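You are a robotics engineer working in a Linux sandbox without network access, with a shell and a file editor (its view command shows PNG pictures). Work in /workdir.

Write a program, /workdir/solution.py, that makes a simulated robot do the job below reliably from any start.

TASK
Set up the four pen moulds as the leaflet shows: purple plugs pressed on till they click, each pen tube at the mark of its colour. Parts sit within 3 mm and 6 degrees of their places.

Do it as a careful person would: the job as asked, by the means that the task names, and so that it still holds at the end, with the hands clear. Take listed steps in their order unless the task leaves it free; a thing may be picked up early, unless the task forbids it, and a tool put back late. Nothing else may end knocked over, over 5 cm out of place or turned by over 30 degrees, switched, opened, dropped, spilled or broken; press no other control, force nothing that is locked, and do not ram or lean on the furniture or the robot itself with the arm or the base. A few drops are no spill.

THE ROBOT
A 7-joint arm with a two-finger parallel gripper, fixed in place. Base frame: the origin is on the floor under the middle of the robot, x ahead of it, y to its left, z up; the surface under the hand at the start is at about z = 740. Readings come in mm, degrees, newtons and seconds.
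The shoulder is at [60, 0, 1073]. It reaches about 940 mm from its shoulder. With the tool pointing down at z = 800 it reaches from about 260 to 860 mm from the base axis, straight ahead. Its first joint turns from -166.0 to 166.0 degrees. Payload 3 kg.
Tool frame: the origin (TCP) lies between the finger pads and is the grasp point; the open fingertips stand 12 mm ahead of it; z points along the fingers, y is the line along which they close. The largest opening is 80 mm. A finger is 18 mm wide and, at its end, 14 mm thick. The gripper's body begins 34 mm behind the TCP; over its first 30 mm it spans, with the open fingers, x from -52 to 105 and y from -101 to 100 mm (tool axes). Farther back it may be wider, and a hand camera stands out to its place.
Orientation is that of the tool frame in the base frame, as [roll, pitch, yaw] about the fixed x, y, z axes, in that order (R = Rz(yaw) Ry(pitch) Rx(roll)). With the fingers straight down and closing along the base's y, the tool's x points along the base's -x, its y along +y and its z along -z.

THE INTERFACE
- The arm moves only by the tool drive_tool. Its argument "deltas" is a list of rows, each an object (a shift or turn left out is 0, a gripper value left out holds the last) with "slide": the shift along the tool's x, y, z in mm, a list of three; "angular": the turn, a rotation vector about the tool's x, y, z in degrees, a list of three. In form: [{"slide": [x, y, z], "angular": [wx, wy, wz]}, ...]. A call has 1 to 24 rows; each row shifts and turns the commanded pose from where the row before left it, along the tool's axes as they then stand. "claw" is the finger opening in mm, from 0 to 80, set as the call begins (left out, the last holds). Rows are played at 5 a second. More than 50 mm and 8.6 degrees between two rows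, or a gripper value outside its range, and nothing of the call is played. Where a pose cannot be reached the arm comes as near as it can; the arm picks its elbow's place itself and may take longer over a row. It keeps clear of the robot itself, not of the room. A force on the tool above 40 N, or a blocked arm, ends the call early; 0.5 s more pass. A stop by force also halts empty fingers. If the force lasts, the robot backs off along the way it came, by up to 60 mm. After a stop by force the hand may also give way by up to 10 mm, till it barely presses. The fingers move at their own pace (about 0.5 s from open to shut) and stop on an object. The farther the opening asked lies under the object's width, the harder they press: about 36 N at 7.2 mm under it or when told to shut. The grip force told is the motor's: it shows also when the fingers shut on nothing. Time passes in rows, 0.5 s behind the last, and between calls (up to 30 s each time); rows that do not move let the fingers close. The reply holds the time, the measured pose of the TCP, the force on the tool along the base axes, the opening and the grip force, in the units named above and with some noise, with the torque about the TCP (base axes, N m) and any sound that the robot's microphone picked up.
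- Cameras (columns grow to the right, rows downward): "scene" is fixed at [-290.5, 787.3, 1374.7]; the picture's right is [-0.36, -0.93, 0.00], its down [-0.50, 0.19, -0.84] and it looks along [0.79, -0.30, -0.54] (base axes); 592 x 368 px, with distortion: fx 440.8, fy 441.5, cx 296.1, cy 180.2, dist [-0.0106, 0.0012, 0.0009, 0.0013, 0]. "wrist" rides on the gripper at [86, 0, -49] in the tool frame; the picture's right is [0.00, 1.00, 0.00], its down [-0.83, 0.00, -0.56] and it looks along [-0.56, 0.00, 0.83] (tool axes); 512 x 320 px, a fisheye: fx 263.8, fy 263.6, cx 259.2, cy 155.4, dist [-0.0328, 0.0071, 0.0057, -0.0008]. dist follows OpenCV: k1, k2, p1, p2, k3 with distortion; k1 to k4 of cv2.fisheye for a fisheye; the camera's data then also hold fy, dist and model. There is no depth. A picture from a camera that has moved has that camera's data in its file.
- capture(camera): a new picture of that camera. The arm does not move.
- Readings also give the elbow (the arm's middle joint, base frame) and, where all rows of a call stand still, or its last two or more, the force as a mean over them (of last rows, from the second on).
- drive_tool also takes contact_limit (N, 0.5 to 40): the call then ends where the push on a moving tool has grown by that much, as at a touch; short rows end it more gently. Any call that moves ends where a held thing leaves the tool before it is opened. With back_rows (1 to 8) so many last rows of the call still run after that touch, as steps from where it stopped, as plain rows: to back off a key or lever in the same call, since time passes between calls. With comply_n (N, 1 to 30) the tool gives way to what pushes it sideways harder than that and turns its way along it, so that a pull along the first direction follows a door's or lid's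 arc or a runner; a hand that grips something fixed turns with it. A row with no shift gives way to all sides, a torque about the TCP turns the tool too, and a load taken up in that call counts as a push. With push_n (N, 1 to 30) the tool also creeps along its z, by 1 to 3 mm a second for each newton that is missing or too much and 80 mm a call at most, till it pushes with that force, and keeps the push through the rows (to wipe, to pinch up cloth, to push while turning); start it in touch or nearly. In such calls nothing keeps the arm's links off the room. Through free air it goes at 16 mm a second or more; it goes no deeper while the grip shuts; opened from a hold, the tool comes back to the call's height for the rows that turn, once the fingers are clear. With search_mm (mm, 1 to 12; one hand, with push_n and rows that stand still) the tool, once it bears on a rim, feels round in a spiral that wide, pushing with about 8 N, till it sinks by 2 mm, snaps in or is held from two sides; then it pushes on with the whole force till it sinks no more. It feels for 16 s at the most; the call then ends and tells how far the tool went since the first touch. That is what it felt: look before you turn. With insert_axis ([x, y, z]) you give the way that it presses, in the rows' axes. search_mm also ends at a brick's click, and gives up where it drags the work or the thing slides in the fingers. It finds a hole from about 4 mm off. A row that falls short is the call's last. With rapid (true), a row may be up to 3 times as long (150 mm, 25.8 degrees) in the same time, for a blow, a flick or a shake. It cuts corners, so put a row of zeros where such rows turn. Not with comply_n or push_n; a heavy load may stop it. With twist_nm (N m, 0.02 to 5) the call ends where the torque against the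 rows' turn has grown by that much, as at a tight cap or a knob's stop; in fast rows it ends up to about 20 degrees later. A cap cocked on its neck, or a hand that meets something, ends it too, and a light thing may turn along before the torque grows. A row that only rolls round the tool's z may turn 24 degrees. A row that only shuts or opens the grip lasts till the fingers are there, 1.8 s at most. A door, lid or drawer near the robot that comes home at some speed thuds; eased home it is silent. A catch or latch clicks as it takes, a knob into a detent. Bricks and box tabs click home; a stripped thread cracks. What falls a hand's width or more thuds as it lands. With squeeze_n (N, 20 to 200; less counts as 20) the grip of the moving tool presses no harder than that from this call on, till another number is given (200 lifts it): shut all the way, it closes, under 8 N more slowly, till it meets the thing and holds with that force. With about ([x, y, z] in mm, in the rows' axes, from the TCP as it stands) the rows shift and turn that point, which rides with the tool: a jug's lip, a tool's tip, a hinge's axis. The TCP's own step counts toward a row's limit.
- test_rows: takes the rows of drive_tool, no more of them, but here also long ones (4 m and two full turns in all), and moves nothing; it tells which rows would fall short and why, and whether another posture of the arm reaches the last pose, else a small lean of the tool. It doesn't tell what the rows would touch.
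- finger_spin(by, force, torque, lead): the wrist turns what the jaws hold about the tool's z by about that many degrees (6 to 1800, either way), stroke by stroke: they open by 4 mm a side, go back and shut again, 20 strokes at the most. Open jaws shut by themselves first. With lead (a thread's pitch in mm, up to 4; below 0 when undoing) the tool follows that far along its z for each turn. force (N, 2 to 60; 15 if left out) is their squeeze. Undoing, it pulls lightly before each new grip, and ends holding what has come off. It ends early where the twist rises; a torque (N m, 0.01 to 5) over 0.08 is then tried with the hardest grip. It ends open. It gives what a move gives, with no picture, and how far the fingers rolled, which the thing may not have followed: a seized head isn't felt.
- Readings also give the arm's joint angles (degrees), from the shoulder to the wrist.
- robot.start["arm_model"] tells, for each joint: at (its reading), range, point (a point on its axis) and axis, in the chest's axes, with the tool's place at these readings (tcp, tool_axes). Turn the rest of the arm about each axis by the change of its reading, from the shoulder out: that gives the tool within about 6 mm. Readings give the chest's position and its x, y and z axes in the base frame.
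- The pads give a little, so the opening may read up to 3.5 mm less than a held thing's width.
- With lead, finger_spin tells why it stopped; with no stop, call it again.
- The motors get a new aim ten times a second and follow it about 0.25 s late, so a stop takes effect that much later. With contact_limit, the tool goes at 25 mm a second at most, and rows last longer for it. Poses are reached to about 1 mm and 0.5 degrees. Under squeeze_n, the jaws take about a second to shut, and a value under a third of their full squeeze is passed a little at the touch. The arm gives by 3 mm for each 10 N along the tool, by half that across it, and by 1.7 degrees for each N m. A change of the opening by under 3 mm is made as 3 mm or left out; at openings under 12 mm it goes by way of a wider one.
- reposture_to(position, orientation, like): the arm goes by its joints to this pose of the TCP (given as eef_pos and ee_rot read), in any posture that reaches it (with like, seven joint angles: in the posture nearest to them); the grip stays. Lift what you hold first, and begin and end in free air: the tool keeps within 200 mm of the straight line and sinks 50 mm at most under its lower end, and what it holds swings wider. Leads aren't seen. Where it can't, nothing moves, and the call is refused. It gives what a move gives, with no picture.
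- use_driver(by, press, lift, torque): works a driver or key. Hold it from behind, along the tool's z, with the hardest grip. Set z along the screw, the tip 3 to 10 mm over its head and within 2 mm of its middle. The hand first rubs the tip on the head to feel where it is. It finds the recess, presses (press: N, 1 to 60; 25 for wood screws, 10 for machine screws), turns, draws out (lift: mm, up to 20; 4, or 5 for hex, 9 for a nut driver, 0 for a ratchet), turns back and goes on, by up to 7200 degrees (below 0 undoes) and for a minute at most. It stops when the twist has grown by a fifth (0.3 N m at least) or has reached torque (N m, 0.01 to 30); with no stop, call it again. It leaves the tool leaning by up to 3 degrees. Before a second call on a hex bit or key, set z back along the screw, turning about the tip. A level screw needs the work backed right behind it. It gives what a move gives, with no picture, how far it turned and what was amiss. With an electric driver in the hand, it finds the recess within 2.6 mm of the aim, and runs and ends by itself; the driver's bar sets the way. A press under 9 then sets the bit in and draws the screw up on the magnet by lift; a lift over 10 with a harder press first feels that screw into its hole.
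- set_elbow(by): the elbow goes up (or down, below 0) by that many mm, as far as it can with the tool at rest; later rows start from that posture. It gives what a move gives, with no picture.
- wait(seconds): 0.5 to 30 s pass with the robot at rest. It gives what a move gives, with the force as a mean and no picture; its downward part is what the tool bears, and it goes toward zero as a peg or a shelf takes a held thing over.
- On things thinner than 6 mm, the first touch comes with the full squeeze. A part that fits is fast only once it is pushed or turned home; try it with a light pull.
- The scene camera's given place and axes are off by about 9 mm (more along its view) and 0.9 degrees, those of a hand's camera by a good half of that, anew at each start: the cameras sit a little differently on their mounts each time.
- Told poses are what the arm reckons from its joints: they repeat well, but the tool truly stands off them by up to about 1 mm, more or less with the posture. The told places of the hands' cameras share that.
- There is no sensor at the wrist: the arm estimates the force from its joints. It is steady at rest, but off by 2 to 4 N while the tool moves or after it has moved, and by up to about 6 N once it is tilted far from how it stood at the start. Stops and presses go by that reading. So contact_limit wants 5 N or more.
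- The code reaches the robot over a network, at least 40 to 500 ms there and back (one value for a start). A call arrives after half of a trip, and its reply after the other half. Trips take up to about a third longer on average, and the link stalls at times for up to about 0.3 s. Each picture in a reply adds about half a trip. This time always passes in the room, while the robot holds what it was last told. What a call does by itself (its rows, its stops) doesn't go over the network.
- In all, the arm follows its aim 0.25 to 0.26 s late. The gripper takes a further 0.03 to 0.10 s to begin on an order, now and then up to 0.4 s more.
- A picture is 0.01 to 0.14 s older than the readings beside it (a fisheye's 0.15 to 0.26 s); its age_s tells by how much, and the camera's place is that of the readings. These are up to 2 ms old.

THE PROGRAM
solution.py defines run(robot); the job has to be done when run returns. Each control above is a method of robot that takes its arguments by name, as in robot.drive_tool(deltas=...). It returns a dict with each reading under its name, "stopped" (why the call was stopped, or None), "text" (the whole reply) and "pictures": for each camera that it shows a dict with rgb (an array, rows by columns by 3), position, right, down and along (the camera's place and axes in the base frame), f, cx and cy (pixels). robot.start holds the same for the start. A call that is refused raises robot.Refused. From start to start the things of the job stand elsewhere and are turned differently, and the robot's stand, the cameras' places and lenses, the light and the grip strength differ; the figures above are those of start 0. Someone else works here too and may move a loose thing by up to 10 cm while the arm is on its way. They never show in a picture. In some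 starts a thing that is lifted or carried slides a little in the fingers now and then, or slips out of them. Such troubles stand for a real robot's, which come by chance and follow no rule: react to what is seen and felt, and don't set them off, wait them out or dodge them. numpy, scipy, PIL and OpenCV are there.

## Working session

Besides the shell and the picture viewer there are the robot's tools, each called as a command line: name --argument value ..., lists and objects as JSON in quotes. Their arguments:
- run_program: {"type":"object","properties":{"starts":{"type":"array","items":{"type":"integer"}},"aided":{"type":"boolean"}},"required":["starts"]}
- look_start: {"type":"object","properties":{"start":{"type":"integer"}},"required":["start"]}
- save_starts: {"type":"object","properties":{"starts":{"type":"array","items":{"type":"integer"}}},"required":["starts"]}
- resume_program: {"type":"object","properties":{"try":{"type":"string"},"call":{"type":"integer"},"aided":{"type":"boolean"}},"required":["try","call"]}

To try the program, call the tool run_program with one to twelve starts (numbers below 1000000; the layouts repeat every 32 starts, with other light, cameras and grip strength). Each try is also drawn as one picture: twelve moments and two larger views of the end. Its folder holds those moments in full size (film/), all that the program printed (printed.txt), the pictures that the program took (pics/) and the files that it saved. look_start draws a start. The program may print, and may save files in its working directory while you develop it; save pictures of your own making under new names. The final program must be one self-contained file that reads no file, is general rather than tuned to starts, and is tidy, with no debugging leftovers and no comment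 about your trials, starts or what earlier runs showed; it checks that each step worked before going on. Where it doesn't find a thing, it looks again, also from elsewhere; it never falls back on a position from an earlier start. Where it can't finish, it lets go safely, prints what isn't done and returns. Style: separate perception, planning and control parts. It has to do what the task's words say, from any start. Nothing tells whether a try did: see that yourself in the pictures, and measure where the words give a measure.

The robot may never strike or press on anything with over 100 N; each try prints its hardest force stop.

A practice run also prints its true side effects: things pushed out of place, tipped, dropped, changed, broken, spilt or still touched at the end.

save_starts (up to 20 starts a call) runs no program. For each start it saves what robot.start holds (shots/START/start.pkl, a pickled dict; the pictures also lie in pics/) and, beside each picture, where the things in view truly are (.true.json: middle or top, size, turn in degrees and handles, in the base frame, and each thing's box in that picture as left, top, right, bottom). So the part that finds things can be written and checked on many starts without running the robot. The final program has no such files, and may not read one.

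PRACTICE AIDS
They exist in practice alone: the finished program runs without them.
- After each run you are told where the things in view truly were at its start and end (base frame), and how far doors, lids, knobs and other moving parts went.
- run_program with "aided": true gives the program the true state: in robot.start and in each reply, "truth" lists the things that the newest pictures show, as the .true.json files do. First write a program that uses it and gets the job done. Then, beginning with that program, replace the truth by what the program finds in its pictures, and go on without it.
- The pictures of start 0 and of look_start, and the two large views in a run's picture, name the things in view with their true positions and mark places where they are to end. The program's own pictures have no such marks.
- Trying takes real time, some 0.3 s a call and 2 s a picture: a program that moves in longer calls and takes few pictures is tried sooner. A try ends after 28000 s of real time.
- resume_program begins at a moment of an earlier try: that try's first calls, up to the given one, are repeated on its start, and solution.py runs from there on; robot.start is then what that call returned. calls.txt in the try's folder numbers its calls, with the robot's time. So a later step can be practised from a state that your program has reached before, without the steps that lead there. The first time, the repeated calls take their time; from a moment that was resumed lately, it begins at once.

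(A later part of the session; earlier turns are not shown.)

```bash
cd /workdir && cat src/d3_parts.py
```

```text
# ======================================================================================================
# Perception: the loose parts
# ======================================================================================================

@dataclass(eq=False)
class Part:
    kind: str
    pose: Pose
    colour: int = None      # a tube's colour, as the number of its station
    station: int = None     # where on the base it stands, once it does
    score: float = 0.0
    moves: int = 0          # how often it has been set down again

    @property
    def shape(self):
        return SHAPES[self.kind]

    @property
    def tilt(self):
        return angle_between(self.pose.axis, UP)

    @property
    def layer(self):
        return self.colour if self.kind == "tube" else LAYER[self.kind]

    def __str__(self):
        return f"{COLOURS[self.colour]} tube" if self.kind == "tube" else self.kind


LEAST_SCORE = 0.3
LAYER = {"plug": 4, "stopper": 5, "sleeve": 6}
RESTING_TILTS = {"plug": (0, 120), "tube": (0, 90), "stopper": (0, 91, 180), "sleeve": (0, 90)}
LEANING_TILTS = {"plug": (22, 33, 95), "tube": (75,), "stopper": (60, 120), "sleeve": (79,)}


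class Scene:
    """The board with its low wooden fixtures, the base, and the parts."""

    def __init__(self, board, base, views):
        self.board, self.base, self.parts = board, base, []
        self.grid = Grid(board, -BOARD_HALF, BOARD_HALF + 1, 2.0)

        def wood(view):
            red, blue = view.chroma()
            plain = 1 - ramp(paints(view).max(2), 0.05, 0.3)
            return np.dstack([ramp(red - blue, 0.15, 0.3) * plain, plain])

        low, high = (self.grid.gather(views, wood, z)[0] for z in (2, FIXTURE_HEIGHT - 3))
        wooden = np.minimum(low[..., 0] / (low[..., 1] + 0.1), high[..., 0] / (high[..., 1] + 0.1)) > 0.5
        wooden = ndimage.binary_fill_holes(np.pad(wooden[3:-3, 3:-3], 3))
        self.blocks = ndimage.binary_opening(wooden, np.ones((12, 12)))
        self.fixtures = ndimage.binary_dilation(wooden)
        self.room = Grid(board, (-460, -800), (520, 800), 5.0)
        self.clutter = np.full(self.room.shape, -100.0)

    def map_clutter(self, views):
        """How deep each cell of the room lies in what stands behind the board, or too far past its ends."""
        def tone(view):
            red, blue = view.chroma()
            return blue - red

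        x, y = self.room.xy[..., 0], self.room.xy[..., 1]
        beyond = np.maximum(np.abs(x) - BOARD_HALF[0], np.abs(y) - BOARD_HALF[1])
        bare_tone = np.median(self.room.gather(views, tone, -BOARD_HEIGHT)[0][(beyond > 20) & (beyond < 60)])

        def bare(view):
            own = view.covered_by(view.rays(), self.base, np.r_[-BASE_HALF - 5, -BASE_HEIGHT], np.r_[BASE_HALF + 5, 9])
            for part in self.parts:
                own |= silhouette(view, part, 5)
            return (own | (np.abs(cv2.blur(tone(view), (5, 5)) - bare_tone) < 0.16)).astype(np.float32)

        share, seen = self.room.gather(views, bare, -BOARD_HEIGHT)
        foreign = ((seen < 0.03) | (share[..., 0] * (seen + 0.02) < 0.25 * seen)) & (x > BOARD_HALF[0] + 40)
        foreign = ndimage.binary_opening(np.pad(foreign, 9, "edge"), np.ones((9, 9)))[9:-9, 9:-9]
        foreign = np.maximum.accumulate(foreign, axis=0) | (np.abs(y) > BOARD_HALF[1] + ELBOW_ROOM)
        self.clutter = self.room.cell * (ndimage.distance_transform_edt(foreign)
                                         - ndimage.distance_transform_edt(~foreign))

    @property
    def table(self):
        return self.board.p[2] - BOARD_HEIGHT

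    def ground(self, points):
        """The height of what a part could rest on, under each point."""
        on_board = (np.abs(self.board.to_local(points)[..., :2]) < BOARD_HALF).all(-1)
        height = self.table + on_board * (BOARD_HEIGHT + FIXTURE_HEIGHT * self.blocks[self.grid.index(points)])
        top = self.base.p[2] - (points - self.base.p)[..., :2] @ self.base.axis[:2] / self.base.axis[2]
        local = self.base.to_local(np.concatenate([points[..., :2], top[..., None]], -1))
        return np.where((np.abs(local[..., :2]) < BASE_HALF).all(-1), top, height)

    def settled(self, shape, middles, R):
        """The middles, moved up or down till the lowest spot of parts with the axes R is on the ground."""
        feelers = shape.feelers @ R.T
        lowest = feelers[feelers[:, 2] < feelers[:, 2].min() + 1.5]
        spot = np.r_[lowest[:, :2].mean(0), lowest[:, 2].min()]
        return middles + (self.ground(middles + spot) - middles[..., 2] - spot[2])[..., None] * UP

    def over_step(self, shape, middles, R, slack=0.0):
        """How far parts, shrunk by `slack`, clear ground that is higher than their lowest spot."""
        points = middles[..., None, :] + (shape.feelers - slack * unit(shape.feelers)) @ R.T
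        ground = self.ground(points)
        raised = ground > points[..., 2].min(-1, keepdims=True) + 4
        return np.where(raised, points[..., 2] - ground, np.inf).min(-1)

    def pin(self, station):
        """The foot of a station's pin, with the base's axes."""
        return self.base.nudged(np.array([STATION_X[station], PIN_Y, 0, 0, 0, 0]))

    def seat(self, kind, station):
        """Where a part belongs at a station."""
        return self.pin(station).shifted((SEAT[kind] + SHAPES[kind].half) * self.base.axis)

    def move_base(self, base):
        for part in self.parts:
            if part.station is not None:
                part.pose = base @ self.base.inverse() @ part.pose
        self.base = base

    def loose(self):
        return [part for part in self.parts if part.station is None]

    def stack(self, station):
        return {part.kind: part for part in self.parts if part.station == station}

    def layers(self):
        """How many of the leaflet's steps are done at all four stations."""
        return min(len(self.stack(station)) for station in range(4))

    def evidence(self, view):
        """Per pixel and layer, how much it looks like that sort of part, and whether that can be told."""
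        if "evidence" not in view.cache:
            view.cache["evidence"] = self._evidence(view)
        return view.cache["evidence"]

    def _evidence(self, view):
        rays, eye = view.rays(), view.camera.p

        def hit(z):
            return eye + rays * ((self.board.p[2] + z - eye[2]) / np.minimum(rays[..., 2], -0.05))[..., None]

        marks = view.covered_by(rays, self.base, (-BASE_HALF[0], MARK_Y - MARK_HALF[1] - 2, -1),
                                (BASE_HALF[0], MARK_Y + MARK_HALF[1] + 2, 1))
        free = (view.clear > 0) & (paints(view).max(2) < 0.3)
        free &= ~view.covered_by(rays, self.base, np.r_[-BASE_HALF - 2, -BASE_HEIGHT], np.r_[BASE_HALF + 2, 1])
        for z in (0, FIXTURE_HEIGHT / 2, FIXTURE_HEIGHT):
            free &= ~self.fixtures[self.grid.index(hit(z))]
        on_board = view.covered_by(rays, self.board, np.r_[-BOARD_HALF, -BOARD_HEIGHT], np.r_[BOARD_HALF, 0])
        spot = self.board.to_local(hit(-BOARD_HEIGHT))[..., :2]
        red, blue = view.chroma()
        light = np.log(view.rgb.mean(2) + 4)
        pale = free & ~on_board & (blue - red > -0.25) & (light > np.median(light[free]) + 0.15)
        patches, count = ndimage.label(ndimage.binary_opening(pale, iterations=2))
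        footprint = ((hit(0) - eye) ** 2).sum(2) / view.focal.prod()
        clutter = (np.r_[0, ndimage.sum(footprint, patches, np.arange(count) + 1)] > 7000)[patches]
        on_table = ~on_board & (spot > WORK_AREA[0]).all(2) & (spot < WORK_AREA[1]).all(2)
        clutter = ndimage.binary_dilation(clutter, iterations=4)
        on_table &= ~clutter
        on_board, on_table = (ndimage.binary_erosion(mask & free, iterations=2) for mask in (on_board, on_table))

        zoom = np.clip(280 / (eye[2] - self.table), 1, 2.2)
        lighter = light - ground_value(light, on_board, 0.08, zoom)
        greyer = ramp(blue - red - ground_value(blue - red, on_table, 0.06, zoom), 0.12, 0.3)
        paler = light - ground_value(light, on_table & (greyer < 0.1), 0.15, zoom)
        neutral = ramp(np.abs(blue - red), 0.3, 0.18)
        white = np.where(on_board, ramp(lighter, 0.55, 0.9) * neutral, on_table * greyer * ramp(paler, 0.15, 0.4))
        near = int(16 * view.focal[0] / (eye[2] - self.table + 60)) | 1
        by_white = cv2.dilate(cv2.blur(white, (3, 3)), cv2.getStructuringElement(cv2.MORPH_ELLIPSE, (near, near)))
        stopper = np.maximum(white, 0.8 * by_white * np.where(on_board, ramp(lighter, 0.25, 0.6), on_table * greyer))
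        sleeve = np.where(on_board, ramp(lighter, 0.04, 0.28) * ramp(lighter, 1.2, 0.8) * neutral,
                          on_table * greyer * ramp(paler, 0.6, 0.3))
        known = np.dstack([view.clear * ~marks] * 4 + [view.clear] + [on_board | on_table | clutter] * 2)
        known = known.astype(np.float32)
        return np.dstack([paints(view), stopper, sleeve]).astype(np.float32) * known, known


def ground_value(value, mask, tolerance, zoom):
    """The slowly changing value of the ground inside `mask`, unmoved by things that rise above it."""
    weight = mask.astype(np.float32)
    for sigma in (12, 7, 5, 5):
        total, share = (cv2.GaussianBlur(cv2.resize(image.astype(np.float32), None, fx=0.25, fy=0.25,
                                                    interpolation=cv2.INTER_AREA), (0, 0), sigma * zoom)
                        for image in (weight * value, weight))
        ground = cv2.resize(total / (share + 1e-6), value.shape[::-1])
        rise = (value - ground) / tolerance
        weight = mask / (1 + np.where(rise > 0, rise, rise / 3) ** 2) ** 2
    return ground


def ridges(view, height):
    """How much each pixel lies on a thin bright line, such as a clear sleeve's rim at that height."""
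    if "ridges" not in view.cache:
        width = int(np.clip(5.5 * view.focal[0] / max(view.camera.p[2] - height, 1) + 1, 5, 15)) | 1
        lines = cv2.morphologyEx(np.log(view.rgb[..., 2] + 4), cv2.MORPH_TOPHAT,
                                 cv2.getStructuringElement(cv2.MORPH_ELLIPSE, (width, width)))
        view.cache["ridges"] = ramp(lines, 0.03, 0.18)
    return view.cache["ridges"]


def silhouette(view, part, grow=1.5):
    """The pixels that a part covers."""
    mask = np.zeros(view.clear.shape, np.uint8)
    if view.camera.to_local(part.pose.p)[2] > 0:
        points = part.shape.surface(8.0)
        hull = cv2.convexHull(view.project(part.pose.to_world(points + grow * unit(points))).astype(np.int32))
        cv2.fillConvexPoly(mask, hull, 1)
    return mask > 0


class Finder:
    """Searches a set of pictures for one sort of part; what other parts cover is left out."""

    def __init__(self, scene, views, kind, layer, others):
        self.scene, self.views, self.shape, self.kind = scene, views, SHAPES[kind], kind
        self.images = {view: np.dstack([image[..., layer] for image in scene.evidence(view)]) for view in views}
        for part in others:
            self.leave_out(part)

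    def leave_out(self, part):
        for view, image in self.images.items():
            if not part.shape.clear or self.kind == "sleeve":
                image[silhouette(view, part)] = 0

    def scores(self, middles, axes):
        """For many poses, how well the evidence fills the outline and ends there: 1 is perfect."""
        shape = self.shape
        heights = np.linspace(-0.8, 0.8, 4) * shape.half
        widths = np.array([shape.radius_at(np.linspace(z - 3, z + 3, 5)).max() + 3.5 for z in heights])
        total, weight = np.zeros(len(middles)), np.zeros(len(middles))
        for view, image in self.images.items():
            trust = view.trust(middles)
            use = np.flatnonzero((trust > 0.15) & view.sees(middles))
            if not len(use):
                continue
            middle, axis = middles[use, None], axes[use, None]
            sight = unit(middle - view.camera.p)
            across = unit(np.cross(axis, sight) + 1e-6)
            third = np.cross(across, axis)
            inside = middle + shape.probes[:, :1] * across + shape.probes[:, 1:2] * third + shape.probes[:, 2:] * axis
            beside = [middle + heights[:, None] * axis + side * widths[:, None] * across for side in (-1, 1)]
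            ends = [middle + side * (shape.half * axis + (3.5 + radius * np.abs((axis * sight).sum(2, keepdims=True)))
                                     * np.cross(sight, across))
                    for side, radius in ((-1, shape.radii[0]), (1, shape.radii[-1]))]
            values = view.sample(image, view.project(np.concatenate([inside, *beside, *ends, *ends], 1)))
            fill, rim = values[:, :len(shape.probes)].mean(1), values[:, len(shape.probes):].mean(1)
            total[use] += trust[use] * (fill[:, 0] - fill[:, 1] * 0.8 * rim[:, 0] / (rim[:, 1] + 0.1))
            weight[use] += trust[use] * fill[:, 1]
        return total / (weight + 0.25 * min(len(self.views) / 4, 1))

    def score(self, pose):
        return float(self.scores(pose.p[None], pose.axis[None])[0])

    def guesses(self, area, count):
        """The likeliest resting poses in an area of the board's frame, apart from each other."""
        scene, shape = self.scene, self.shape
        grid = Grid(scene.board, *area, 3.0)
        levels = np.linspace(-8, 0.8 * shape.length, 7)
        seen = np.array([grid.gather(self.views, self.images.get, z)[0] for z in levels])
        seen = seen[..., 0] / (seen[..., 1] + 0.15)
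        found = []
        for tilt in RESTING_TILTS[self.kind] + LEANING_TILTS[self.kind]:
            rise = abs(np.cos(np.radians(tilt))) * shape.length + np.sin(np.radians(tilt)) * 1.6 * shape.radius
            likely = ndimage.gaussian_filter(seen[levels < max(rise - 6, 3)].mean(0), 0.45 * shape.radius / grid.cell)
            peaks = ndimage.maximum_filter(likely, int(shape.length / grid.cell))
            rank = np.where((likely > 0.1) & (likely > 0.6 * peaks), likely / (peaks + 0.3), 0).ravel()
            headings = np.arange(0, 180 if tilt == 90 else 360, 15.0) if 0 < tilt < 180 else [0]
            cells = np.argsort(-rank)[:min(np.count_nonzero(rank), 2400 * count // len(headings))]
            spots = grid.points().reshape(-1, 3)[cells]
            for heading in headings:
                R = turn(heading * UP) @ turn([0, tilt, 0])
                middles = scene.settled(shape, spots, R)
                middles = middles[scene.over_step(shape, middles, R, 2.5) > -3]
                if tilt in LEANING_TILTS[self.kind]:
                    middles = middles[scene.over_step(shape, middles, R) < 4]
                axes = np.tile(R[:, 2], (len(middles), 1))
                found.append((self.scores(middles, axes) * (1 if tilt in RESTING_TILTS[self.kind] else 0.9), middles, axes))
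        scores, middles, axes = (np.concatenate(column) for column in zip(*found))
        best, crowd = [], np.zeros(len(scores))
        while len(best) < 3 * count and len(scores) and scores.max() > 0.12:
            top = scores.argmax()
            best.append(Pose(middles[top], frame_along(axes[top])))
            apart, alike = np.linalg.norm(middles - middles[top], axis=1), axes @ axes[top]
            crowd += apart < 0.6 * shape.length
            same = (apart < 1.2 * shape.radius) & ((np.abs(alike) if shape.bore else alike) > 0.9)
            scores[same | (crowd >= 3)] = 0
        return best

    def refine(self, pose, slack=3.0):
        """Fit a pose on the edges, and lay it flat or upright where it nearly is. Gives it with its score."""
        shape = self.shape
        views = [view for view in self.views if view.trust(pose.p) > 0.3 and view.sees(pose.p)]
        views = sorted(views, key=lambda view: -view.trust(pose.p))[:7]
        if not views:
            return pose, 0.0
        reaches = tuple(r * max(views[0].scale_at(pose.p), 1) ** 0.7 for r in (slack + 1, 3, 2, 1.5))
        pose, fit = fit_part(shape, pose, views, (slack,) * 3 + (2 * slack,) * 2, reaches)
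        sight = unit(sum(view.trust(pose.p) * unit(pose.p - view.camera.p) for view in views))
        tilt, belief = angle_between(pose.axis, UP), 0.6
        if abs(self.scene.over_step(shape, pose.p, pose.R)) < 4:
            belief = 0.85
        for resting in RESTING_TILTS[self.kind]:
            if abs(tilt - resting) < 130 / shape.length + 1.5:
                R = turn(np.degrees(np.arctan2(pose.axis[1], pose.axis[0])) * UP) @ turn([0, resting, 0])
                middle = self.scene.settled(shape, pose.p, R)
                if -12 < pose.p[2] - middle[2] < 3.5:
                    middle = pose.p + sight * (middle[2] - pose.p[2]) / min(sight[2], -0.5)
                    sigmas = (0.3, 2, 2, 3, 0) if 0 < resting < 180 else (2, 2, 0.3, 0, 0)
                    pose, fit = fit_part(shape, Pose(middle, R), views, sigmas, reaches[-3:])
                    belief = 0.9 if resting == 180 else 1.0
        return pose, self.score(pose) * (0.4 + fit.support) * belief


def rim_score(scene, views, pose):
    """How clearly a standing sleeve's upper rim shows, as a thin bright ring."""
    shape, total, weight = SHAPES["sleeve"], 0.0, 0.3
    top = pose.p + np.sign(pose.axis[2]) * shape.half * pose.axis
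    angles = np.linspace(0, 2 * np.pi, 32, endpoint=False)
    ring = np.outer(np.cos(angles), pose.R[:, 0]) + np.outer(np.sin(angles), pose.R[:, 1])
    rings = top + ((shape.radius + shape.bore) / 2 + np.array([0, -3.5, 3.5]))[:, None, None] * ring
    for view in views:
        share = view.trust(top) * view.sees(rings).all(0)
        on, within, around = view.sample(ridges(view, scene.board.p[2] + shape.length), view.project(rings))
        total, weight = total + (share * (on - (within + around) / 2)).mean(), weight + share.mean()
    return total / weight


class SleeveFinder(Finder):
    """A standing clear sleeve may show nothing but its upper rim."""

    def score(self, pose):
        return super().score(pose) + (rim_score(self.scene, self.views, pose) if abs(pose.axis[2]) > 0.95 else 0)

    def guesses(self, area, count):
        shape, grid = self.shape, Grid(self.scene.board, *area, 1.25)
        off = np.hypot(*np.mgrid[-16:17, -16:17]) * grid.cell - (shape.radius + shape.bore) / 2
        on, beside = np.exp(-(off / 1.2) ** 2), np.exp(-((np.abs(off) - 3.5) / 1.2) ** 2)
        top = self.scene.board.p[2] + shape.length
        lines = grid.gather(self.views, lambda view: ridges(view, top), shape.length)[0][..., 0]
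        rings = cv2.filter2D(lines, -1, (on / on.sum() - beside / beside.sum()).astype(np.float32))
        peaks = (rings == ndimage.maximum_filter(rings, 21)) & (rings > 0.08)
        middles = grid.points(shape.half)[peaks][np.argsort(-rings[peaks])[:count + 2]]
        return [Pose(p, np.eye(3)) for p in middles] + super().guesses(area, count)


def finder_for(scene, views, part, others):
    return (SleeveFinder if part.shape.clear else Finder)(scene, views, part.kind, part.layer, others)


def overlap(a, b):
    return b.shape.holds(b.pose.to_local(a.pose.to_world(a.shape.probes * (0.7, 0.7, 1))), -0.5).any()


def find_loose(scene, views, kind, colour, count, others, area=WORK_AREA):
    """Up to `count` loose parts of one sort, the surest first, that do not overlap `others`."""
    finder = finder_for(scene, views, Part(kind, None, colour), others)
    candidates = [Part(kind, pose, colour, None, score)
                  for pose, score in map(finder.refine, finder.guesses(area, count + 1))]
    found = []
    for part in sorted(candidates, key=lambda part: -part.score):
        if len(found) < count and part.score > LEAST_SCORE and not any(overlap(part, b) for b in others + found):
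            found.append(part)
    return found


def find_all_loose(scene, views):
    """All parts that are not mounted yet, as far as the pictures show them."""
    mounted, found = [part for part in scene.parts if part.station is not None], []
    for kind in ORDER:
        for colour in range(4) if kind == "tube" else [None]:
            count = (1 if kind == "tube" else 4) - sum(p.kind == kind and p.colour == colour for p in mounted)
            found += find_loose(scene, views, kind, colour, count, mounted + found) if count else []
    return found


def find_again(scene, views, part, reach=45.0):
    """A loose part's pose and score in new pictures, searched for around its last known place."""
    others = [other for other in scene.parts if other is not part]
    finder, middle = finder_for(scene, views, part, others), scene.board.to_local(part.pose.p)[:2]
    found = [finder.refine(pose) for pose in [part.pose] + finder.guesses((middle - reach, middle + reach), 2)]
    found = [(pose, score) for pose, score in found if not any(overlap(Part(part.kind, pose), b) for b in others)]
    return max(found, key=lambda item: item[1], default=(part.pose, 0.0))
```

```bash
cd /workdir && cat src/e_kin.py src/f_room.py src/g_plan.py
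```

```text
# ======================================================================================================
# Planning: the arm's kinematics
# ======================================================================================================

class Kinematics:
    """Forward and inverse kinematics for many poses at once, from the robot's own arm model."""

    ELBOW_STRAIGHT = 30.0

    def __init__(self, start):
        model = start["arm_model"]
        chest = Pose(np.array(start["chest position"], float), np.array(start["chest axes"], float).T)
        self.at = np.array(model["at"], float)
        self.points = chest.to_world(model["point"])
        self.axes = unit(np.array(model["axis"]) @ chest.R.T)
        self.tool = Pose(chest.to_world(model["tcp"]),
                         Rotation.from_euler("xyz", start["ee_rot"], degrees=True).as_matrix())
        self.low, self.high = (np.array(model["range"], float) + (5, -5)).T
        self.low[3] = max(self.low[3], self.ELBOW_STRAIGHT)

    def forward(self, q):
        """TCP positions and axes, and each joint's point and axis, for rows of joint angles."""
        q = np.atleast_2d(q)
        R, t = np.tile(np.eye(3), (len(q), 1, 1)), np.zeros((len(q), 3))
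        points, axes = [], []
        for i in range(7):
            points.append(R @ self.points[i] + t)
            axes.append(R @ self.axes[i])
            R = R @ turn((q[:, i] - self.at[i])[:, None] * self.axes[i])
            t = points[-1] - R @ self.points[i]
        return R @ self.tool.p + t, R @ self.tool.R, np.stack(points, 1), np.stack(axes, 1)

    def solve(self, poses, seed=None):
        """Joint angles for each pose, with the elbow kept up, and whether they reach it."""
        p, R = np.array([pose.p for pose in poses]), np.array([pose.R for pose in poses])
        q = self._seed(p, R) if seed is None else np.array(np.broadcast_to(seed, (len(p), 7)))
        for step in range(40):
            tcp, axes, pivots, spins = self.forward(q)
            error = np.hstack([(p - tcp) / 300, np.radians(rotvec_of(R @ axes.transpose(0, 2, 1)))])
            J = np.concatenate([np.cross(spins, tcp[:, None] - pivots) / 300, spins], 2).transpose(0, 2, 1)
            room = np.minimum(q - self.low, self.high - q)
            ease = np.clip(room / 15, 0.05, 1)
            inverse = ease[:, :, None] * J.transpose(0, 2, 1) @ np.linalg.inv(
                (J * ease[:, None]) @ J.transpose(0, 2, 1) + 2e-3 * np.eye(6))
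            wish = np.radians(np.clip(1 - room / 25, 0, 1) * np.sign((self.low + self.high) / 2 - q) * 4)
            wish[:, 2] -= 0.15 * np.radians(q[:, 2])
            wish *= step < 28
            move = np.degrees(wish + (inverse @ (error - (J @ wish[..., None])[..., 0])[..., None])[..., 0])
            q = np.clip(q + move / np.maximum(np.abs(move).max(1, keepdims=True) / 20, 1), self.low, self.high)
        return q, np.linalg.norm(error, axis=1) < 0.004

    def strain(self, q):
        """A cost for joints that are near the ends of their ranges."""
        return 0.5 * (np.clip(1 - np.minimum(q - self.low, self.high - q) / 20, 0, 1) ** 2).sum(1)

    def _seed(self, p, R):
        bearing = np.degrees(np.arctan2(p[:, 1], p[:, 0]))
        upright = np.array([frame_along(-r[:, 2]).T @ r[:, 0] for r in R])
        heading = np.degrees(np.arctan2(-upright[:, 1], -upright[:, 0]))
        centre = (self.low[6] + self.high[6]) / 2
        q = np.tile([0.0, 25, 0, 110, 0, 45, 0], (len(p), 1))
        q[:, 0] = bearing
        q[:, 6] = np.clip((bearing - heading - centre + 180) % 360 - 180 + centre, self.low[6], self.high[6])
        return q


# ======================================================================================================
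# Planning: room for the hand
# ======================================================================================================

def box_surface(low, high, spacing):
    sides = [np.linspace(a, b, int((b - a) / spacing) + 2) for a, b in zip(low, high)]
    points = np.array(list(itertools.product(*sides)))
    return points[(np.isclose(points, low) | np.isclose(points, high)).any(1)]


FINGERTIP, FINGER_HALF, PAD_BACK = 12.0, 9.0, -5.0
HAND_BOXES = [((-23, -105, -62), (23, 105, -32)), ((-30, -105, -107), (30, 105, -62)),      # the body
              ((-55, -47, -86), (-27, 47, -43)),                                            # the box on its back
              ((73, -17, -79), (113, 17, -39)), ((28, -16, -97), (76, 16, -62)),            # the camera
              ((-47, -47, -260), (47, 47, -107)), ((-30, -98, -165), (30, -47, -110))]      # the last link
HAND_BODY = np.vstack([box_surface(low, high, 9.0 if high[2] > -100 else 16.0) for low, high in HAND_BOXES])
BALL = unit(box_surface((-1, -1, -1), (1, 1, 0.2), 0.6))


@functools.lru_cache(None)
def hand_points(width, opening):
    """Points on the hand, with the room that its fingers sweep between two gaps."""
    fingers = []
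    for z in np.r_[np.arange(-32, 0, 4.0), np.arange(0, FINGERTIP + 1, 2.0)]:
        thick, half = np.interp(z, (-27, -10), (26, 14)), np.interp(z, (-27, -10), (11, FINGER_HALF))
        layer = box_surface((-half, width / 2, -1), (half, opening / 2 + thick, 1), 3.5 if z > -1 else 5.0)
        fingers.append(layer[layer[:, 2] == (1 if z == FINGERTIP else 0) if z > -1 else layer[:, 2] == 1])
        fingers[-1][:, 2] = z
    fingers = np.vstack(fingers)
    return np.vstack([fingers, fingers * (1, -1, 1), HAND_BODY])


class Obstacles:
    """Height maps of the scene, grown by several margins. A tighter fit costs more."""

    MARGINS = ((1.2, 1.5), (3.5, 0.5), (6.0, 0.15), (12.0, 0.0))

    def __init__(self, scene, around=None, skip=()):
        self.scene = scene
        if around is None:
            self.grid = scene.room
        else:
            middle = np.round(scene.board.to_local(around)[:2] / 1.25) * 1.25 + 0.625
            self.grid = Grid(scene.board, middle - 350, middle + 350, 1.25)
        cells = self.grid.points()
        ground = scene.ground(cells).astype(np.float32)
        things = np.where(scene.fixtures[scene.grid.index(cells)] & (ground < scene.board.p[2] + 1),
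                          scene.board.p[2] + FIXTURE_HEIGHT, 0).astype(np.float32)
        solids = [(part.shape, part.pose) for part in scene.parts if part not in skip]
        for shape, pose in solids + [(PIN, scene.pin(k).shifted(PIN.half * UP)) for k in range(4)
                                     if not any(part.station == k for part in scene.parts)]:
            points = pose.to_world(shape.surface(1.2))
            np.maximum.at(things, self.grid.index(points), points[:, 2])
        self.maps, grown = [], 0
        for margin, _ in self.MARGINS:
            cells = max(int(np.ceil(margin / self.grid.cell)) - grown, 0)
            disc = cv2.getStructuringElement(cv2.MORPH_ELLIPSE, (2 * cells + 1,) * 2) if cells > 1 else np.ones((3, 3))
            if cells:
                ground, things, grown = cv2.dilate(ground, disc), cv2.dilate(things, disc), grown + cells
            self.maps.append(np.maximum(ground + 0.5, things + 0.7 * margin))

    def cost(self, points):
        """For each row of points, the cost of its tightest fit; infinite where it collides."""
        height, cells = points[..., 2], self.grid.index(points)
        cost = np.full(len(points), np.inf)
        for heights, (_, price) in zip(self.maps, self.MARGINS):
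            cost[(height >= heights[cells]).all(1)] = price
        scene = self.scene
        cells = scene.room.index(points)
        depth, place = scene.clutter[cells] + 10, scene.room.xy[cells]
        behind = (place[..., 0] > BOARD_HALF[0]) & (np.abs(place[..., 1]) < BOARD_HALF[1] + 100)
        leans_back = behind & (height > scene.table + 15 + 3 * depth)
        return cost + np.where(((depth > 0) & ~leans_back).any(1), np.inf, 0.6 * (depth > 0).any(1))

    def hand_cost(self, poses, points):
        return np.concatenate([self.cost(np.array([pose.to_world(points) for pose in poses[i:i + 200]]))
                               for i in range(0, len(poses), 200)])

    def arm_cost(self, kinematics, joints):
        pivots = kinematics.forward(joints)[2]
        wrist, toward_elbow = pivots[:, 5], unit(pivots[:, 3] - pivots[:, 5])
        return self.cost(np.hstack([(wrist + along * toward_elbow)[:, None] + radius * BALL
                                    for along, radius in ((0, 80), (80, 85), (170, 75))]))


# ======================================================================================================
# Planning: grips, places and routes
# ======================================================================================================

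TRAVEL_HEIGHT = 148.0       # of the hand's lowest point over the table: above a finished mould
GRIP_WIDTH = {"plug": 34.0, "tube": 15.0, "stopper": 15.0, "sleeve": 29.6}
GRIP_STRETCH = {"plug": (22.5, 34.0), "tube": (0, 60.0), "stopper": (0, 13.2), "sleeve": (0, 80.0)}
GRIP_DEPTHS = {"plug": (28.2,), "tube": (5, 12, 20, 29), "stopper": (-1, 5, 8, 11), "sleeve": (4, 11, 22, 36)}


@dataclass(eq=False)
class Grip:
    """How a part sits between the fingers: `held` is its pose in the tool's frame."""
    kind: str
    held: Pose
    width: float
    cost: float = 0.0
    can_mount: bool = True

    @property
    def slant(self):
        """The angle from the fingers to the part's foot, about the line along which they close."""
        return float(np.degrees(np.arctan2(self.held.axis[0], -self.held.axis[2])))

    def points(self):
        return self.held.to_world(SHAPES[self.kind].surface(8.0))

    def outline(self):
        """Points on the hand and on the part."""
        return np.vstack([hand_points(self.width, self.width + 10), self.points])

    def with_part_at(self, held):
        """The same grip with the part elsewhere in the hand; the pads keep it between them and square."""
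        R = turn([0, np.degrees(np.arctan2(held.axis[0], held.axis[2])), 0])
        return Grip(self.kind, Pose(held.p * (1, 0, 1), R), self.width, self.cost, self.can_mount)

    def tool_for(self, tool, target):
        """The pose of the tool, as like `tool` as can be, that has the held part at the target."""
        return (tool @ self.held).laid_on(target) @ self.held.inverse()

    @property
    def stops_short(self):
        """How far above its seat a stopper is let go, so that the fingers stay above the tube."""
        if self.kind != "stopper":
            return 0.0
        tips = self.held.to_local([(x, 0, FINGERTIP) for x in (-FINGER_HALF, FINGER_HALF)])[:, 2]
        return max(SHAPES["stopper"].half - STOPPER_HEAD.length + 1.5 - tips.min(), 0.0)


def held_pose(shape, slant, below_top, ahead):
    """A part whose axis crosses the tool's z `ahead` of the TCP, `below_top` under the part's top."""
    R = turn([0, 180 - slant, 0])
    return Pose(ahead * UP - (shape.half - below_top) * R[:, 2], R)


@functools.lru_cache(None)
def make_grip(kind, slant, below_top, ahead):
    """The grip with its cost, or None where the pads hold too little or the part meets the hand."""
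    shape = SHAPES[kind]
    grip = Grip(kind, held_pose(shape, slant, below_top, ahead), GRIP_WIDTH[kind], can_mount=kind != "plug")
    line = grip.held.to_world(np.outer(shape.half - np.arange(*GRIP_STRETCH[kind], 0.5), UP))
    touch = 0.5 * np.count_nonzero((np.abs(line[:, 0]) < FINGER_HALF) & (line[:, 2] > PAD_BACK) & (line[:, 2] < FINGERTIP))
    points = grip.points
    if touch < 5.5 or any(((points > np.array(low) - 2) & (points < np.array(high) + 2)).all(1).any()
                          for low, high in HAND_BOXES):
        return None
    grip.cost = 0.03 * max(13 - touch, 0) + 0.1 * max(9 - touch, 0) + 0.05 * grip.stops_short + 0.002 * abs(below_top - 14)
    grip.can_mount &= grip.stops_short < 6.5
    return grip


# A plug is pressed on through the fingertips, which stand on its flange and hold its step.
PRESSING_GRIP = Grip("plug", held_pose(SHAPES["plug"], 0, 10.2, 0), 24.0)


@dataclass
class Reach:
    """A pose of the tool with the pose above it from which it is reached, and the joints up there."""
    pose: Pose
    above: Pose
    joints: np.ndarray
    opening: float
    cost: float


@dataclass
class Task:
    """Take `part` and mount it at `station`; with no station, set it down where it is handier."""
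    part: Part
    grip: Grip
    pick: Reach
    station: int
    place: Reach

    @property
    def cost(self):
        return self.grip.cost + self.pick.cost + self.place.cost


class Planner:
    """Till the scene is known, it plans for an empty room."""

    def __init__(self, kinematics):
        self.kinematics, self.scene = kinematics, None

    def raised(self, pose, points):
        """The pose, lifted if need be till all the points are at travelling height."""
        table = self.scene.table if self.scene else TABLE_HEIGHT
        return pose.shifted(max(table + TRAVEL_HEIGHT - pose.to_world(points)[:, 2].min(), 0) * UP)

    def reaches(self, poses, grips, obstacles, extra=0.0, most=120):
        """For each pose of the tool and its grip a Reach, or None where the arm or the room forbid it."""
        leans = np.array([angle_between(pose.axis, -UP) for pose in poses])
        costs, openings = np.full(len(poses), np.inf), np.zeros(len(poses))
        widths = np.array([grip.width for grip in grips])
        for width, (spare, price) in itertools.product(np.unique(widths), ((10, 0.0), (6, 0.35))):
            rows = np.flatnonzero((widths == width) & (costs > price))
            if len(rows):
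                opening = width + (min(spare, 8) if width == PRESSING_GRIP.width else spare)
                cost = price + obstacles.hand_cost([poses[i] for i in rows], hand_points(width, opening))
                better = cost < costs[rows]
                costs[rows[better]], openings[rows[better]] = cost[better], opening
        costs += extra + 0.5 * (leans / 55) ** 2 + 0.002 * leans
        result, order = [None] * len(poses), np.argsort(costs)[:np.isfinite(costs).sum()]
        for first in range(0, len(order), most):
            rows = order[first:first + most]
            low, low_ok = self.kinematics.solve([poses[i] for i in rows])
            above = [self.raised(poses[i].shifted(30 * UP), grips[i].outline) for i in rows]
            high, high_ok = self.kinematics.solve(above, low)
            total = costs[rows] + self.kinematics.strain(low) + obstacles.arm_cost(self.kinematics, low)
            for n in np.flatnonzero(low_ok & high_ok & np.isfinite(total)):
                result[rows[n]] = Reach(poses[rows[n]], above[n], high[n], openings[rows[n]], total[n])
            if sum(reach is not None for reach in result) > most / 2:
                break
        return result

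    # ---- taking a part -------------------------------------------------------------------------------

    def grips(self, part):
        """Poses of the tool, with their grips, from which the fingers could close on a part."""
        shape, upright = part.shape, abs(part.pose.axis[2]) > 0.97
        spins = np.arange(0, 360, 15.0) if upright else np.add.outer((0, 180), (0, -12, 12, -24, 24)).ravel()
        slants = (0, -15, 15, -30, 30, -45, 45) if upright else np.arange(-135, 136, 7.5)
        if upright and part.pose.axis[2] < 0 and not shape.bore:
            slants = (180, -165, 165, -150, 150, -135, 135)
        for axis, spin in itertools.product([part.pose.axis, -part.pose.axis][:1 + bool(shape.bore)], spins):
            bearing = np.degrees(np.arctan2(axis[1], axis[0])) if not upright else self.scene.board.heading
            level = frame_along(axis) @ turn((bearing + spin) * UP)
            frame = Pose(part.pose.p, level)
            if part.kind == "plug" and part.tilt < 50:
                yield frame @ PRESSING_GRIP.held.inverse(), PRESSING_GRIP
            for slant in slants:
                R = level @ turn([0, slant - 180, 0])
                if R[2, 2] > -0.45:
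                    continue
                for below_top in GRIP_DEPTHS[part.kind]:
                    spot = part.pose.p + (shape.half - below_top) * axis
                    floor = (shape.feelers @ part.pose.R.T)[:, 2].min() + part.pose.p[2]
                    corner = FINGER_HALF * abs(R[2, 0]) + (GRIP_WIDTH[part.kind] / 2 + 19) * abs(R[2, 1])
                    least = FINGERTIP + (spot[2] - floor - 1.3 - corner) / R[2, 2]
                    ahead = max(np.ceil(2 * least) / 2, 0.0 if slant == 0 else 3.0)
                    grip = make_grip(part.kind, slant, below_top, ahead) if ahead < 16 else None
                    if grip:
                        yield frame @ grip.held.inverse(), grip

    def picks(self, part, skip=(), near=None, mounting=False):
        """The best way to reach the part with each grip, the cheapest first."""
        options = [(pose, grip) for pose, grip in self.grips(part) if grip.can_mount or not mounting]
        if not options:
            return []
        poses, grips = zip(*options)
        extra = np.array([0.3 * abs(pose.R[2, 1]) * (grip is not PRESSING_GRIP) for pose, grip in options])
        if near is not None:
            extra += [0.3 * min(np.linalg.norm(rotvec_of(near.R.T @ pose.R)) / 40, 1.5) for pose in poses]
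        prior = np.array([grip.cost + mounting * 0.5 * (grip.slant / 55) ** 2 for grip in grips])
        best = {}
        for grip, reach in zip(grips, self.reaches(poses, grips, Obstacles(self.scene, part.pose.p, [part, *skip]),
                                                   extra + prior)):
            if reach and (grip not in best or reach.cost < best[grip].cost):
                best[grip] = reach
        ranked = sorted(best.items(), key=lambda item: item[1].cost)
        for grip, reach in ranked:
            reach.cost -= prior[grips.index(grip)]
        return ranked

    def has_room(self, part, pose, grip, opening):
        obstacles = Obstacles(self.scene, pose.p, [part])
        return np.isfinite(obstacles.hand_cost([pose], hand_points(grip.width, opening))[0])

    def just_above(self, part, pose):
        """The pose, lifted till the fingertips are clear of the part's top."""
        top = part.pose.to_world(part.shape.feelers)[:, 2].max()
        tips = pose.to_world(box_corners((-FINGER_HALF, -30, 0), (FINGER_HALF, 30, FINGERTIP)))[:, 2].min()
        return pose.shifted((top + 16 - tips) * UP)

    # ---- putting it somewhere ------------------------------------------------------------------------

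    def mounting(self, grip, station, obstacles):
        """The best way to hold a gripped part at its seat, or None."""
        seat = self.scene.seat(grip.kind, station).shifted(grip.stops_short * self.scene.base.axis)
        poses = [seat.nudged(np.r_[np.zeros(5), spin]) @ grip.held.inverse() for spin in np.arange(0, 360, 15.0)]
        radial = unit(seat.p * (1, 1, 0))
        extra = np.array([0.03 * (1 - abs(pose.R[:, 1] @ self.scene.base.R[:, 1])) + 0.03 * (pose.R[:, 0] @ radial)
                          for pose in poses])
        return min(filter(None, self.reaches(poses, [grip] * len(poses), obstacles, extra)),
                   key=lambda reach: reach.cost, default=None)

    def around_station(self, station, skip):
        return Obstacles(self.scene, self.scene.pin(station).p, [*skip, *self.scene.stack(station).values()])

    def free_spots(self, part, away_from=None):
        """Places on and just before the board with room around them, the handiest first."""
        scene = self.scene
        spots = scene.board.to_world([(x, y, 0) for x in (-155, -45, 0, 45) for y in range(-360, 361, 40)])
        spots[:, 2] = scene.ground(spots)
        disc = np.array([(r * np.cos(a), r * np.sin(a), 0) for r in (15, 30, 44) for a in np.arange(0, 6.28, 0.3)])
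        level = (scene.ground(spots[:, None] + disc) == spots[:, 2:]).all(1) & (spots[:, 2] < scene.board.p[2] + 1)
        pegs = scene.fixtures[scene.grid.index(spots[:, None] + disc)].any(1)
        others = np.array([other.pose.p for other in scene.parts if other is not part] + [scene.base.p])
        room = np.linalg.norm((spots[:, None] - others)[..., :2], axis=2).min(1)
        costs = np.abs(np.linalg.norm(spots[:, :2], axis=1) - 560) / 250 + np.maximum(150 - room, 0) / 60
        costs += 0.5 * (part.shape.clear and part.tilt > 45) * (spots[:, 2] > scene.table + 1)
        if away_from is not None:
            costs += np.maximum(260 - np.linalg.norm((spots - away_from)[:, :2], axis=1), 0) / 40
        return [spots[i] for i in np.argsort(costs) if level[i] and not pegs[i] and room[i] > 60]

    def setting_down(self, part, grip, spot, obstacles):
        """The best way to leave a gripped part at a spot: a plug as upright as can be, else top to the robot."""
        if part.kind == "plug":
            tilts = {tilt: (tilt / 40) ** 2 for tilt in range(-48, 49, 8)}
        elif part.tilt < 20 or part.shape.bore and part.tilt > 160:
            tilts = {0: 0.0}
        else:
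            tilts = {sign * tilt: abs(tilt - 90) / 20 for sign in (-1, 1) for tilt in (70, 90, 110)}
        poses, extra = [], []
        for tilt, heading in itertools.product(tilts, np.arange(0, 360, 30.0)):
            R = hand_axes(heading, tilt - grip.slant)
            if abs(tilt - grip.slant) > 70:
                continue
            points = part.shape.feelers @ (R @ grip.held.R).T
            pose = Pose(spot + (0.3 - points[:, 2].min()) * UP - R @ grip.held.p, R)
            tips = pose.to_world([(x, 0, FINGERTIP) for x in (-FINGER_HALF, FINGER_HALF)])[:, 2].min()
            poses.append(pose.shifted(max(spot[2] + 1.3 - tips, 0) * UP))
            outward = (R @ grip.held.axis) @ unit(spot * (1, 1, 0))
            extra.append(tilts[tilt] + 0.8 * (part.kind != "plug" and abs(tilt) > 45) * (1 + outward))
        reaches = self.reaches(poses, [grip] * len(poses), obstacles, np.array(extra)) if poses else []
        return min(filter(None, reaches), key=lambda reach: reach.cost, default=None)

    # ---- whole tasks ---------------------------------------------------------------------------------

    def stations_for(self, part):
        scene = self.scene
        ready = [k for k in range(4) if len(scene.stack(k)) == ORDER.index(part.kind)]
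        return [k for k in ready if part.kind != "tube" or k == part.colour]

    def mount_task(self, part, skip=(), near=None, stations=None):
        """The best way to take a part straight to its seat, or None."""
        picks = self.picks(part, skip, near, mounting=True)
        for station in (stations or self.stations_for(part)) if picks else ():
            obstacles, tasks = self.around_station(station, [part, *skip]), []
            for grip, pick in picks[:25]:
                place = self.mounting(grip, station, obstacles)
                if place:
                    tasks.append(Task(part, grip, pick, station, place))
                if len(tasks) == 4 or tasks and tasks[0].cost < 0.3:
                    break
            if tasks:
                return min(tasks, key=lambda task: task.cost)
        return None

    def move_task(self, part, near=None, away_from=None, skip=()):
        """The best way to take a part and set it down again where it is easier to take or out of the way."""
        picks = self.picks(part, skip, near)
        if part.kind == "plug" and part.tilt > 50:
            picks = sorted(picks, key=lambda item: item[1].cost + abs(item[0].slant) / 20)
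        for spot in self.free_spots(part, away_from)[:4] if picks else ():
            obstacles = Obstacles(self.scene, spot, [part])
            tasks = [Task(part, grip, pick, None, self.setting_down(part, grip, spot, obstacles))
                     for grip, pick in picks[:7]]
            tasks = [task for task in tasks if task.place]
            if tasks:
                return min(tasks, key=lambda task: task.cost)
        return None

    def unblocking_task(self, part):
        """Set aside a loose part that stands in the way of this one."""
        others = [other for other in self.scene.loose() if other is not part]
        wanted = self.mount_task(part, others) or self.move_task(part, skip=others)
        if wanted is None:
            return None
        for reach in (wanted.pick, wanted.place):
            hand = reach.pose.to_world(np.vstack([hand_points(wanted.grip.width, reach.opening), wanted.grip.points]))
            gaps = [np.linalg.norm(hand[:, None] - other.pose.to_world(other.shape.probes), axis=2).min()
                    for other in others]
            for gap, other in sorted(zip(gaps, others), key=lambda item: item[0]):
                task = self.move_task(other, away_from=reach.pose.p) if gap < 14 else None
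                if task:
                    return task
        return None

    def next_task(self, parts):
        """The easiest of the parts to mount; failing that, a move that makes one of them easier."""
        best = None
        for part in sorted(parts, key=lambda part: (part.score < 0.5, 20 < part.tilt < 160, -part.pose.p[2] // 6,
                                                    np.linalg.norm(part.pose.p[:2]))):
            task = self.mount_task(part)
            if task and (best is None or task.cost < best.cost):
                best = task
            if best and best.cost < (0.4 if best.part.tilt < 20 else 1.3):
                break
        if best and best.cost < 3.0:
            return best
        for plan, part in itertools.product((self.move_task, self.unblocking_task), parts):
            task = plan(part) if part.moves < 2 or plan == self.unblocking_task else None
            if task and (best is None or task.pick.cost < 1.5):
                return task
        return best

    # ---- looking and travelling ----------------------------------------------------------------------

    def travel_cost(self):
        """A function that gives the cost of each pose, with its joints, for a hand with these points."""
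        if self.scene is None:
            return lambda poses, joints, points: np.zeros(len(poses))
        obstacles = Obstacles(self.scene)
        return lambda poses, joints, points: (obstacles.hand_cost(poses, points)
                                              + obstacles.arm_cost(self.kinematics, joints))

    def viewpoints(self, poses, points):
        """For each wished pose the nearest one, toward the robot, that is high enough and can be reached."""
        cost_of, result = self.travel_cost(), []
        for pose in poses:
            pose = self.raised(pose, points)
            tries = [pose.shifted(-pull * unit(pose.p * (1, 1, 0))) for pull in range(0, 301, 25)]
            joints, ok = self.kinematics.solve(tries)
            ok &= (self.kinematics.strain(joints) < 0.2) & (cost_of(tries, joints, points) < 0.7)
            if ok.any():
                result.append((tries[ok.argmax()], joints[ok.argmax()]))
        return result

    def route(self, start, goal, points):
        """Poses at travelling height from one set of joint angles to another, clear of the room's things."""
        cost_of, best = self.travel_cost(), None
        middle = (start + goal) / 2
        drawn_in = [np.r_[middle[0], middle[1] - pull, middle[2], min(middle[3] + pull, 150), middle[4:]]
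                    for pull in (15, 30, 45)]
        for via in [middle] + drawn_in:
            count = int(np.abs(np.array([via - start, goal - via])).max() / 7) + 1
            joints = np.vstack([np.linspace(start, via, count + 1)[1:], np.linspace(via, goal, count + 1)[1:-1]])
            poses = [self.raised(Pose(p, R), points) for p, R in zip(*self.kinematics.forward(joints)[:2])]
            cost = np.minimum(cost_of(poses, joints, points), 10).mean()
            if best is None or cost < best[0] - 0.1:
                best = (cost, poses)
            if cost < 0.35:
                break
        return best[1]
```

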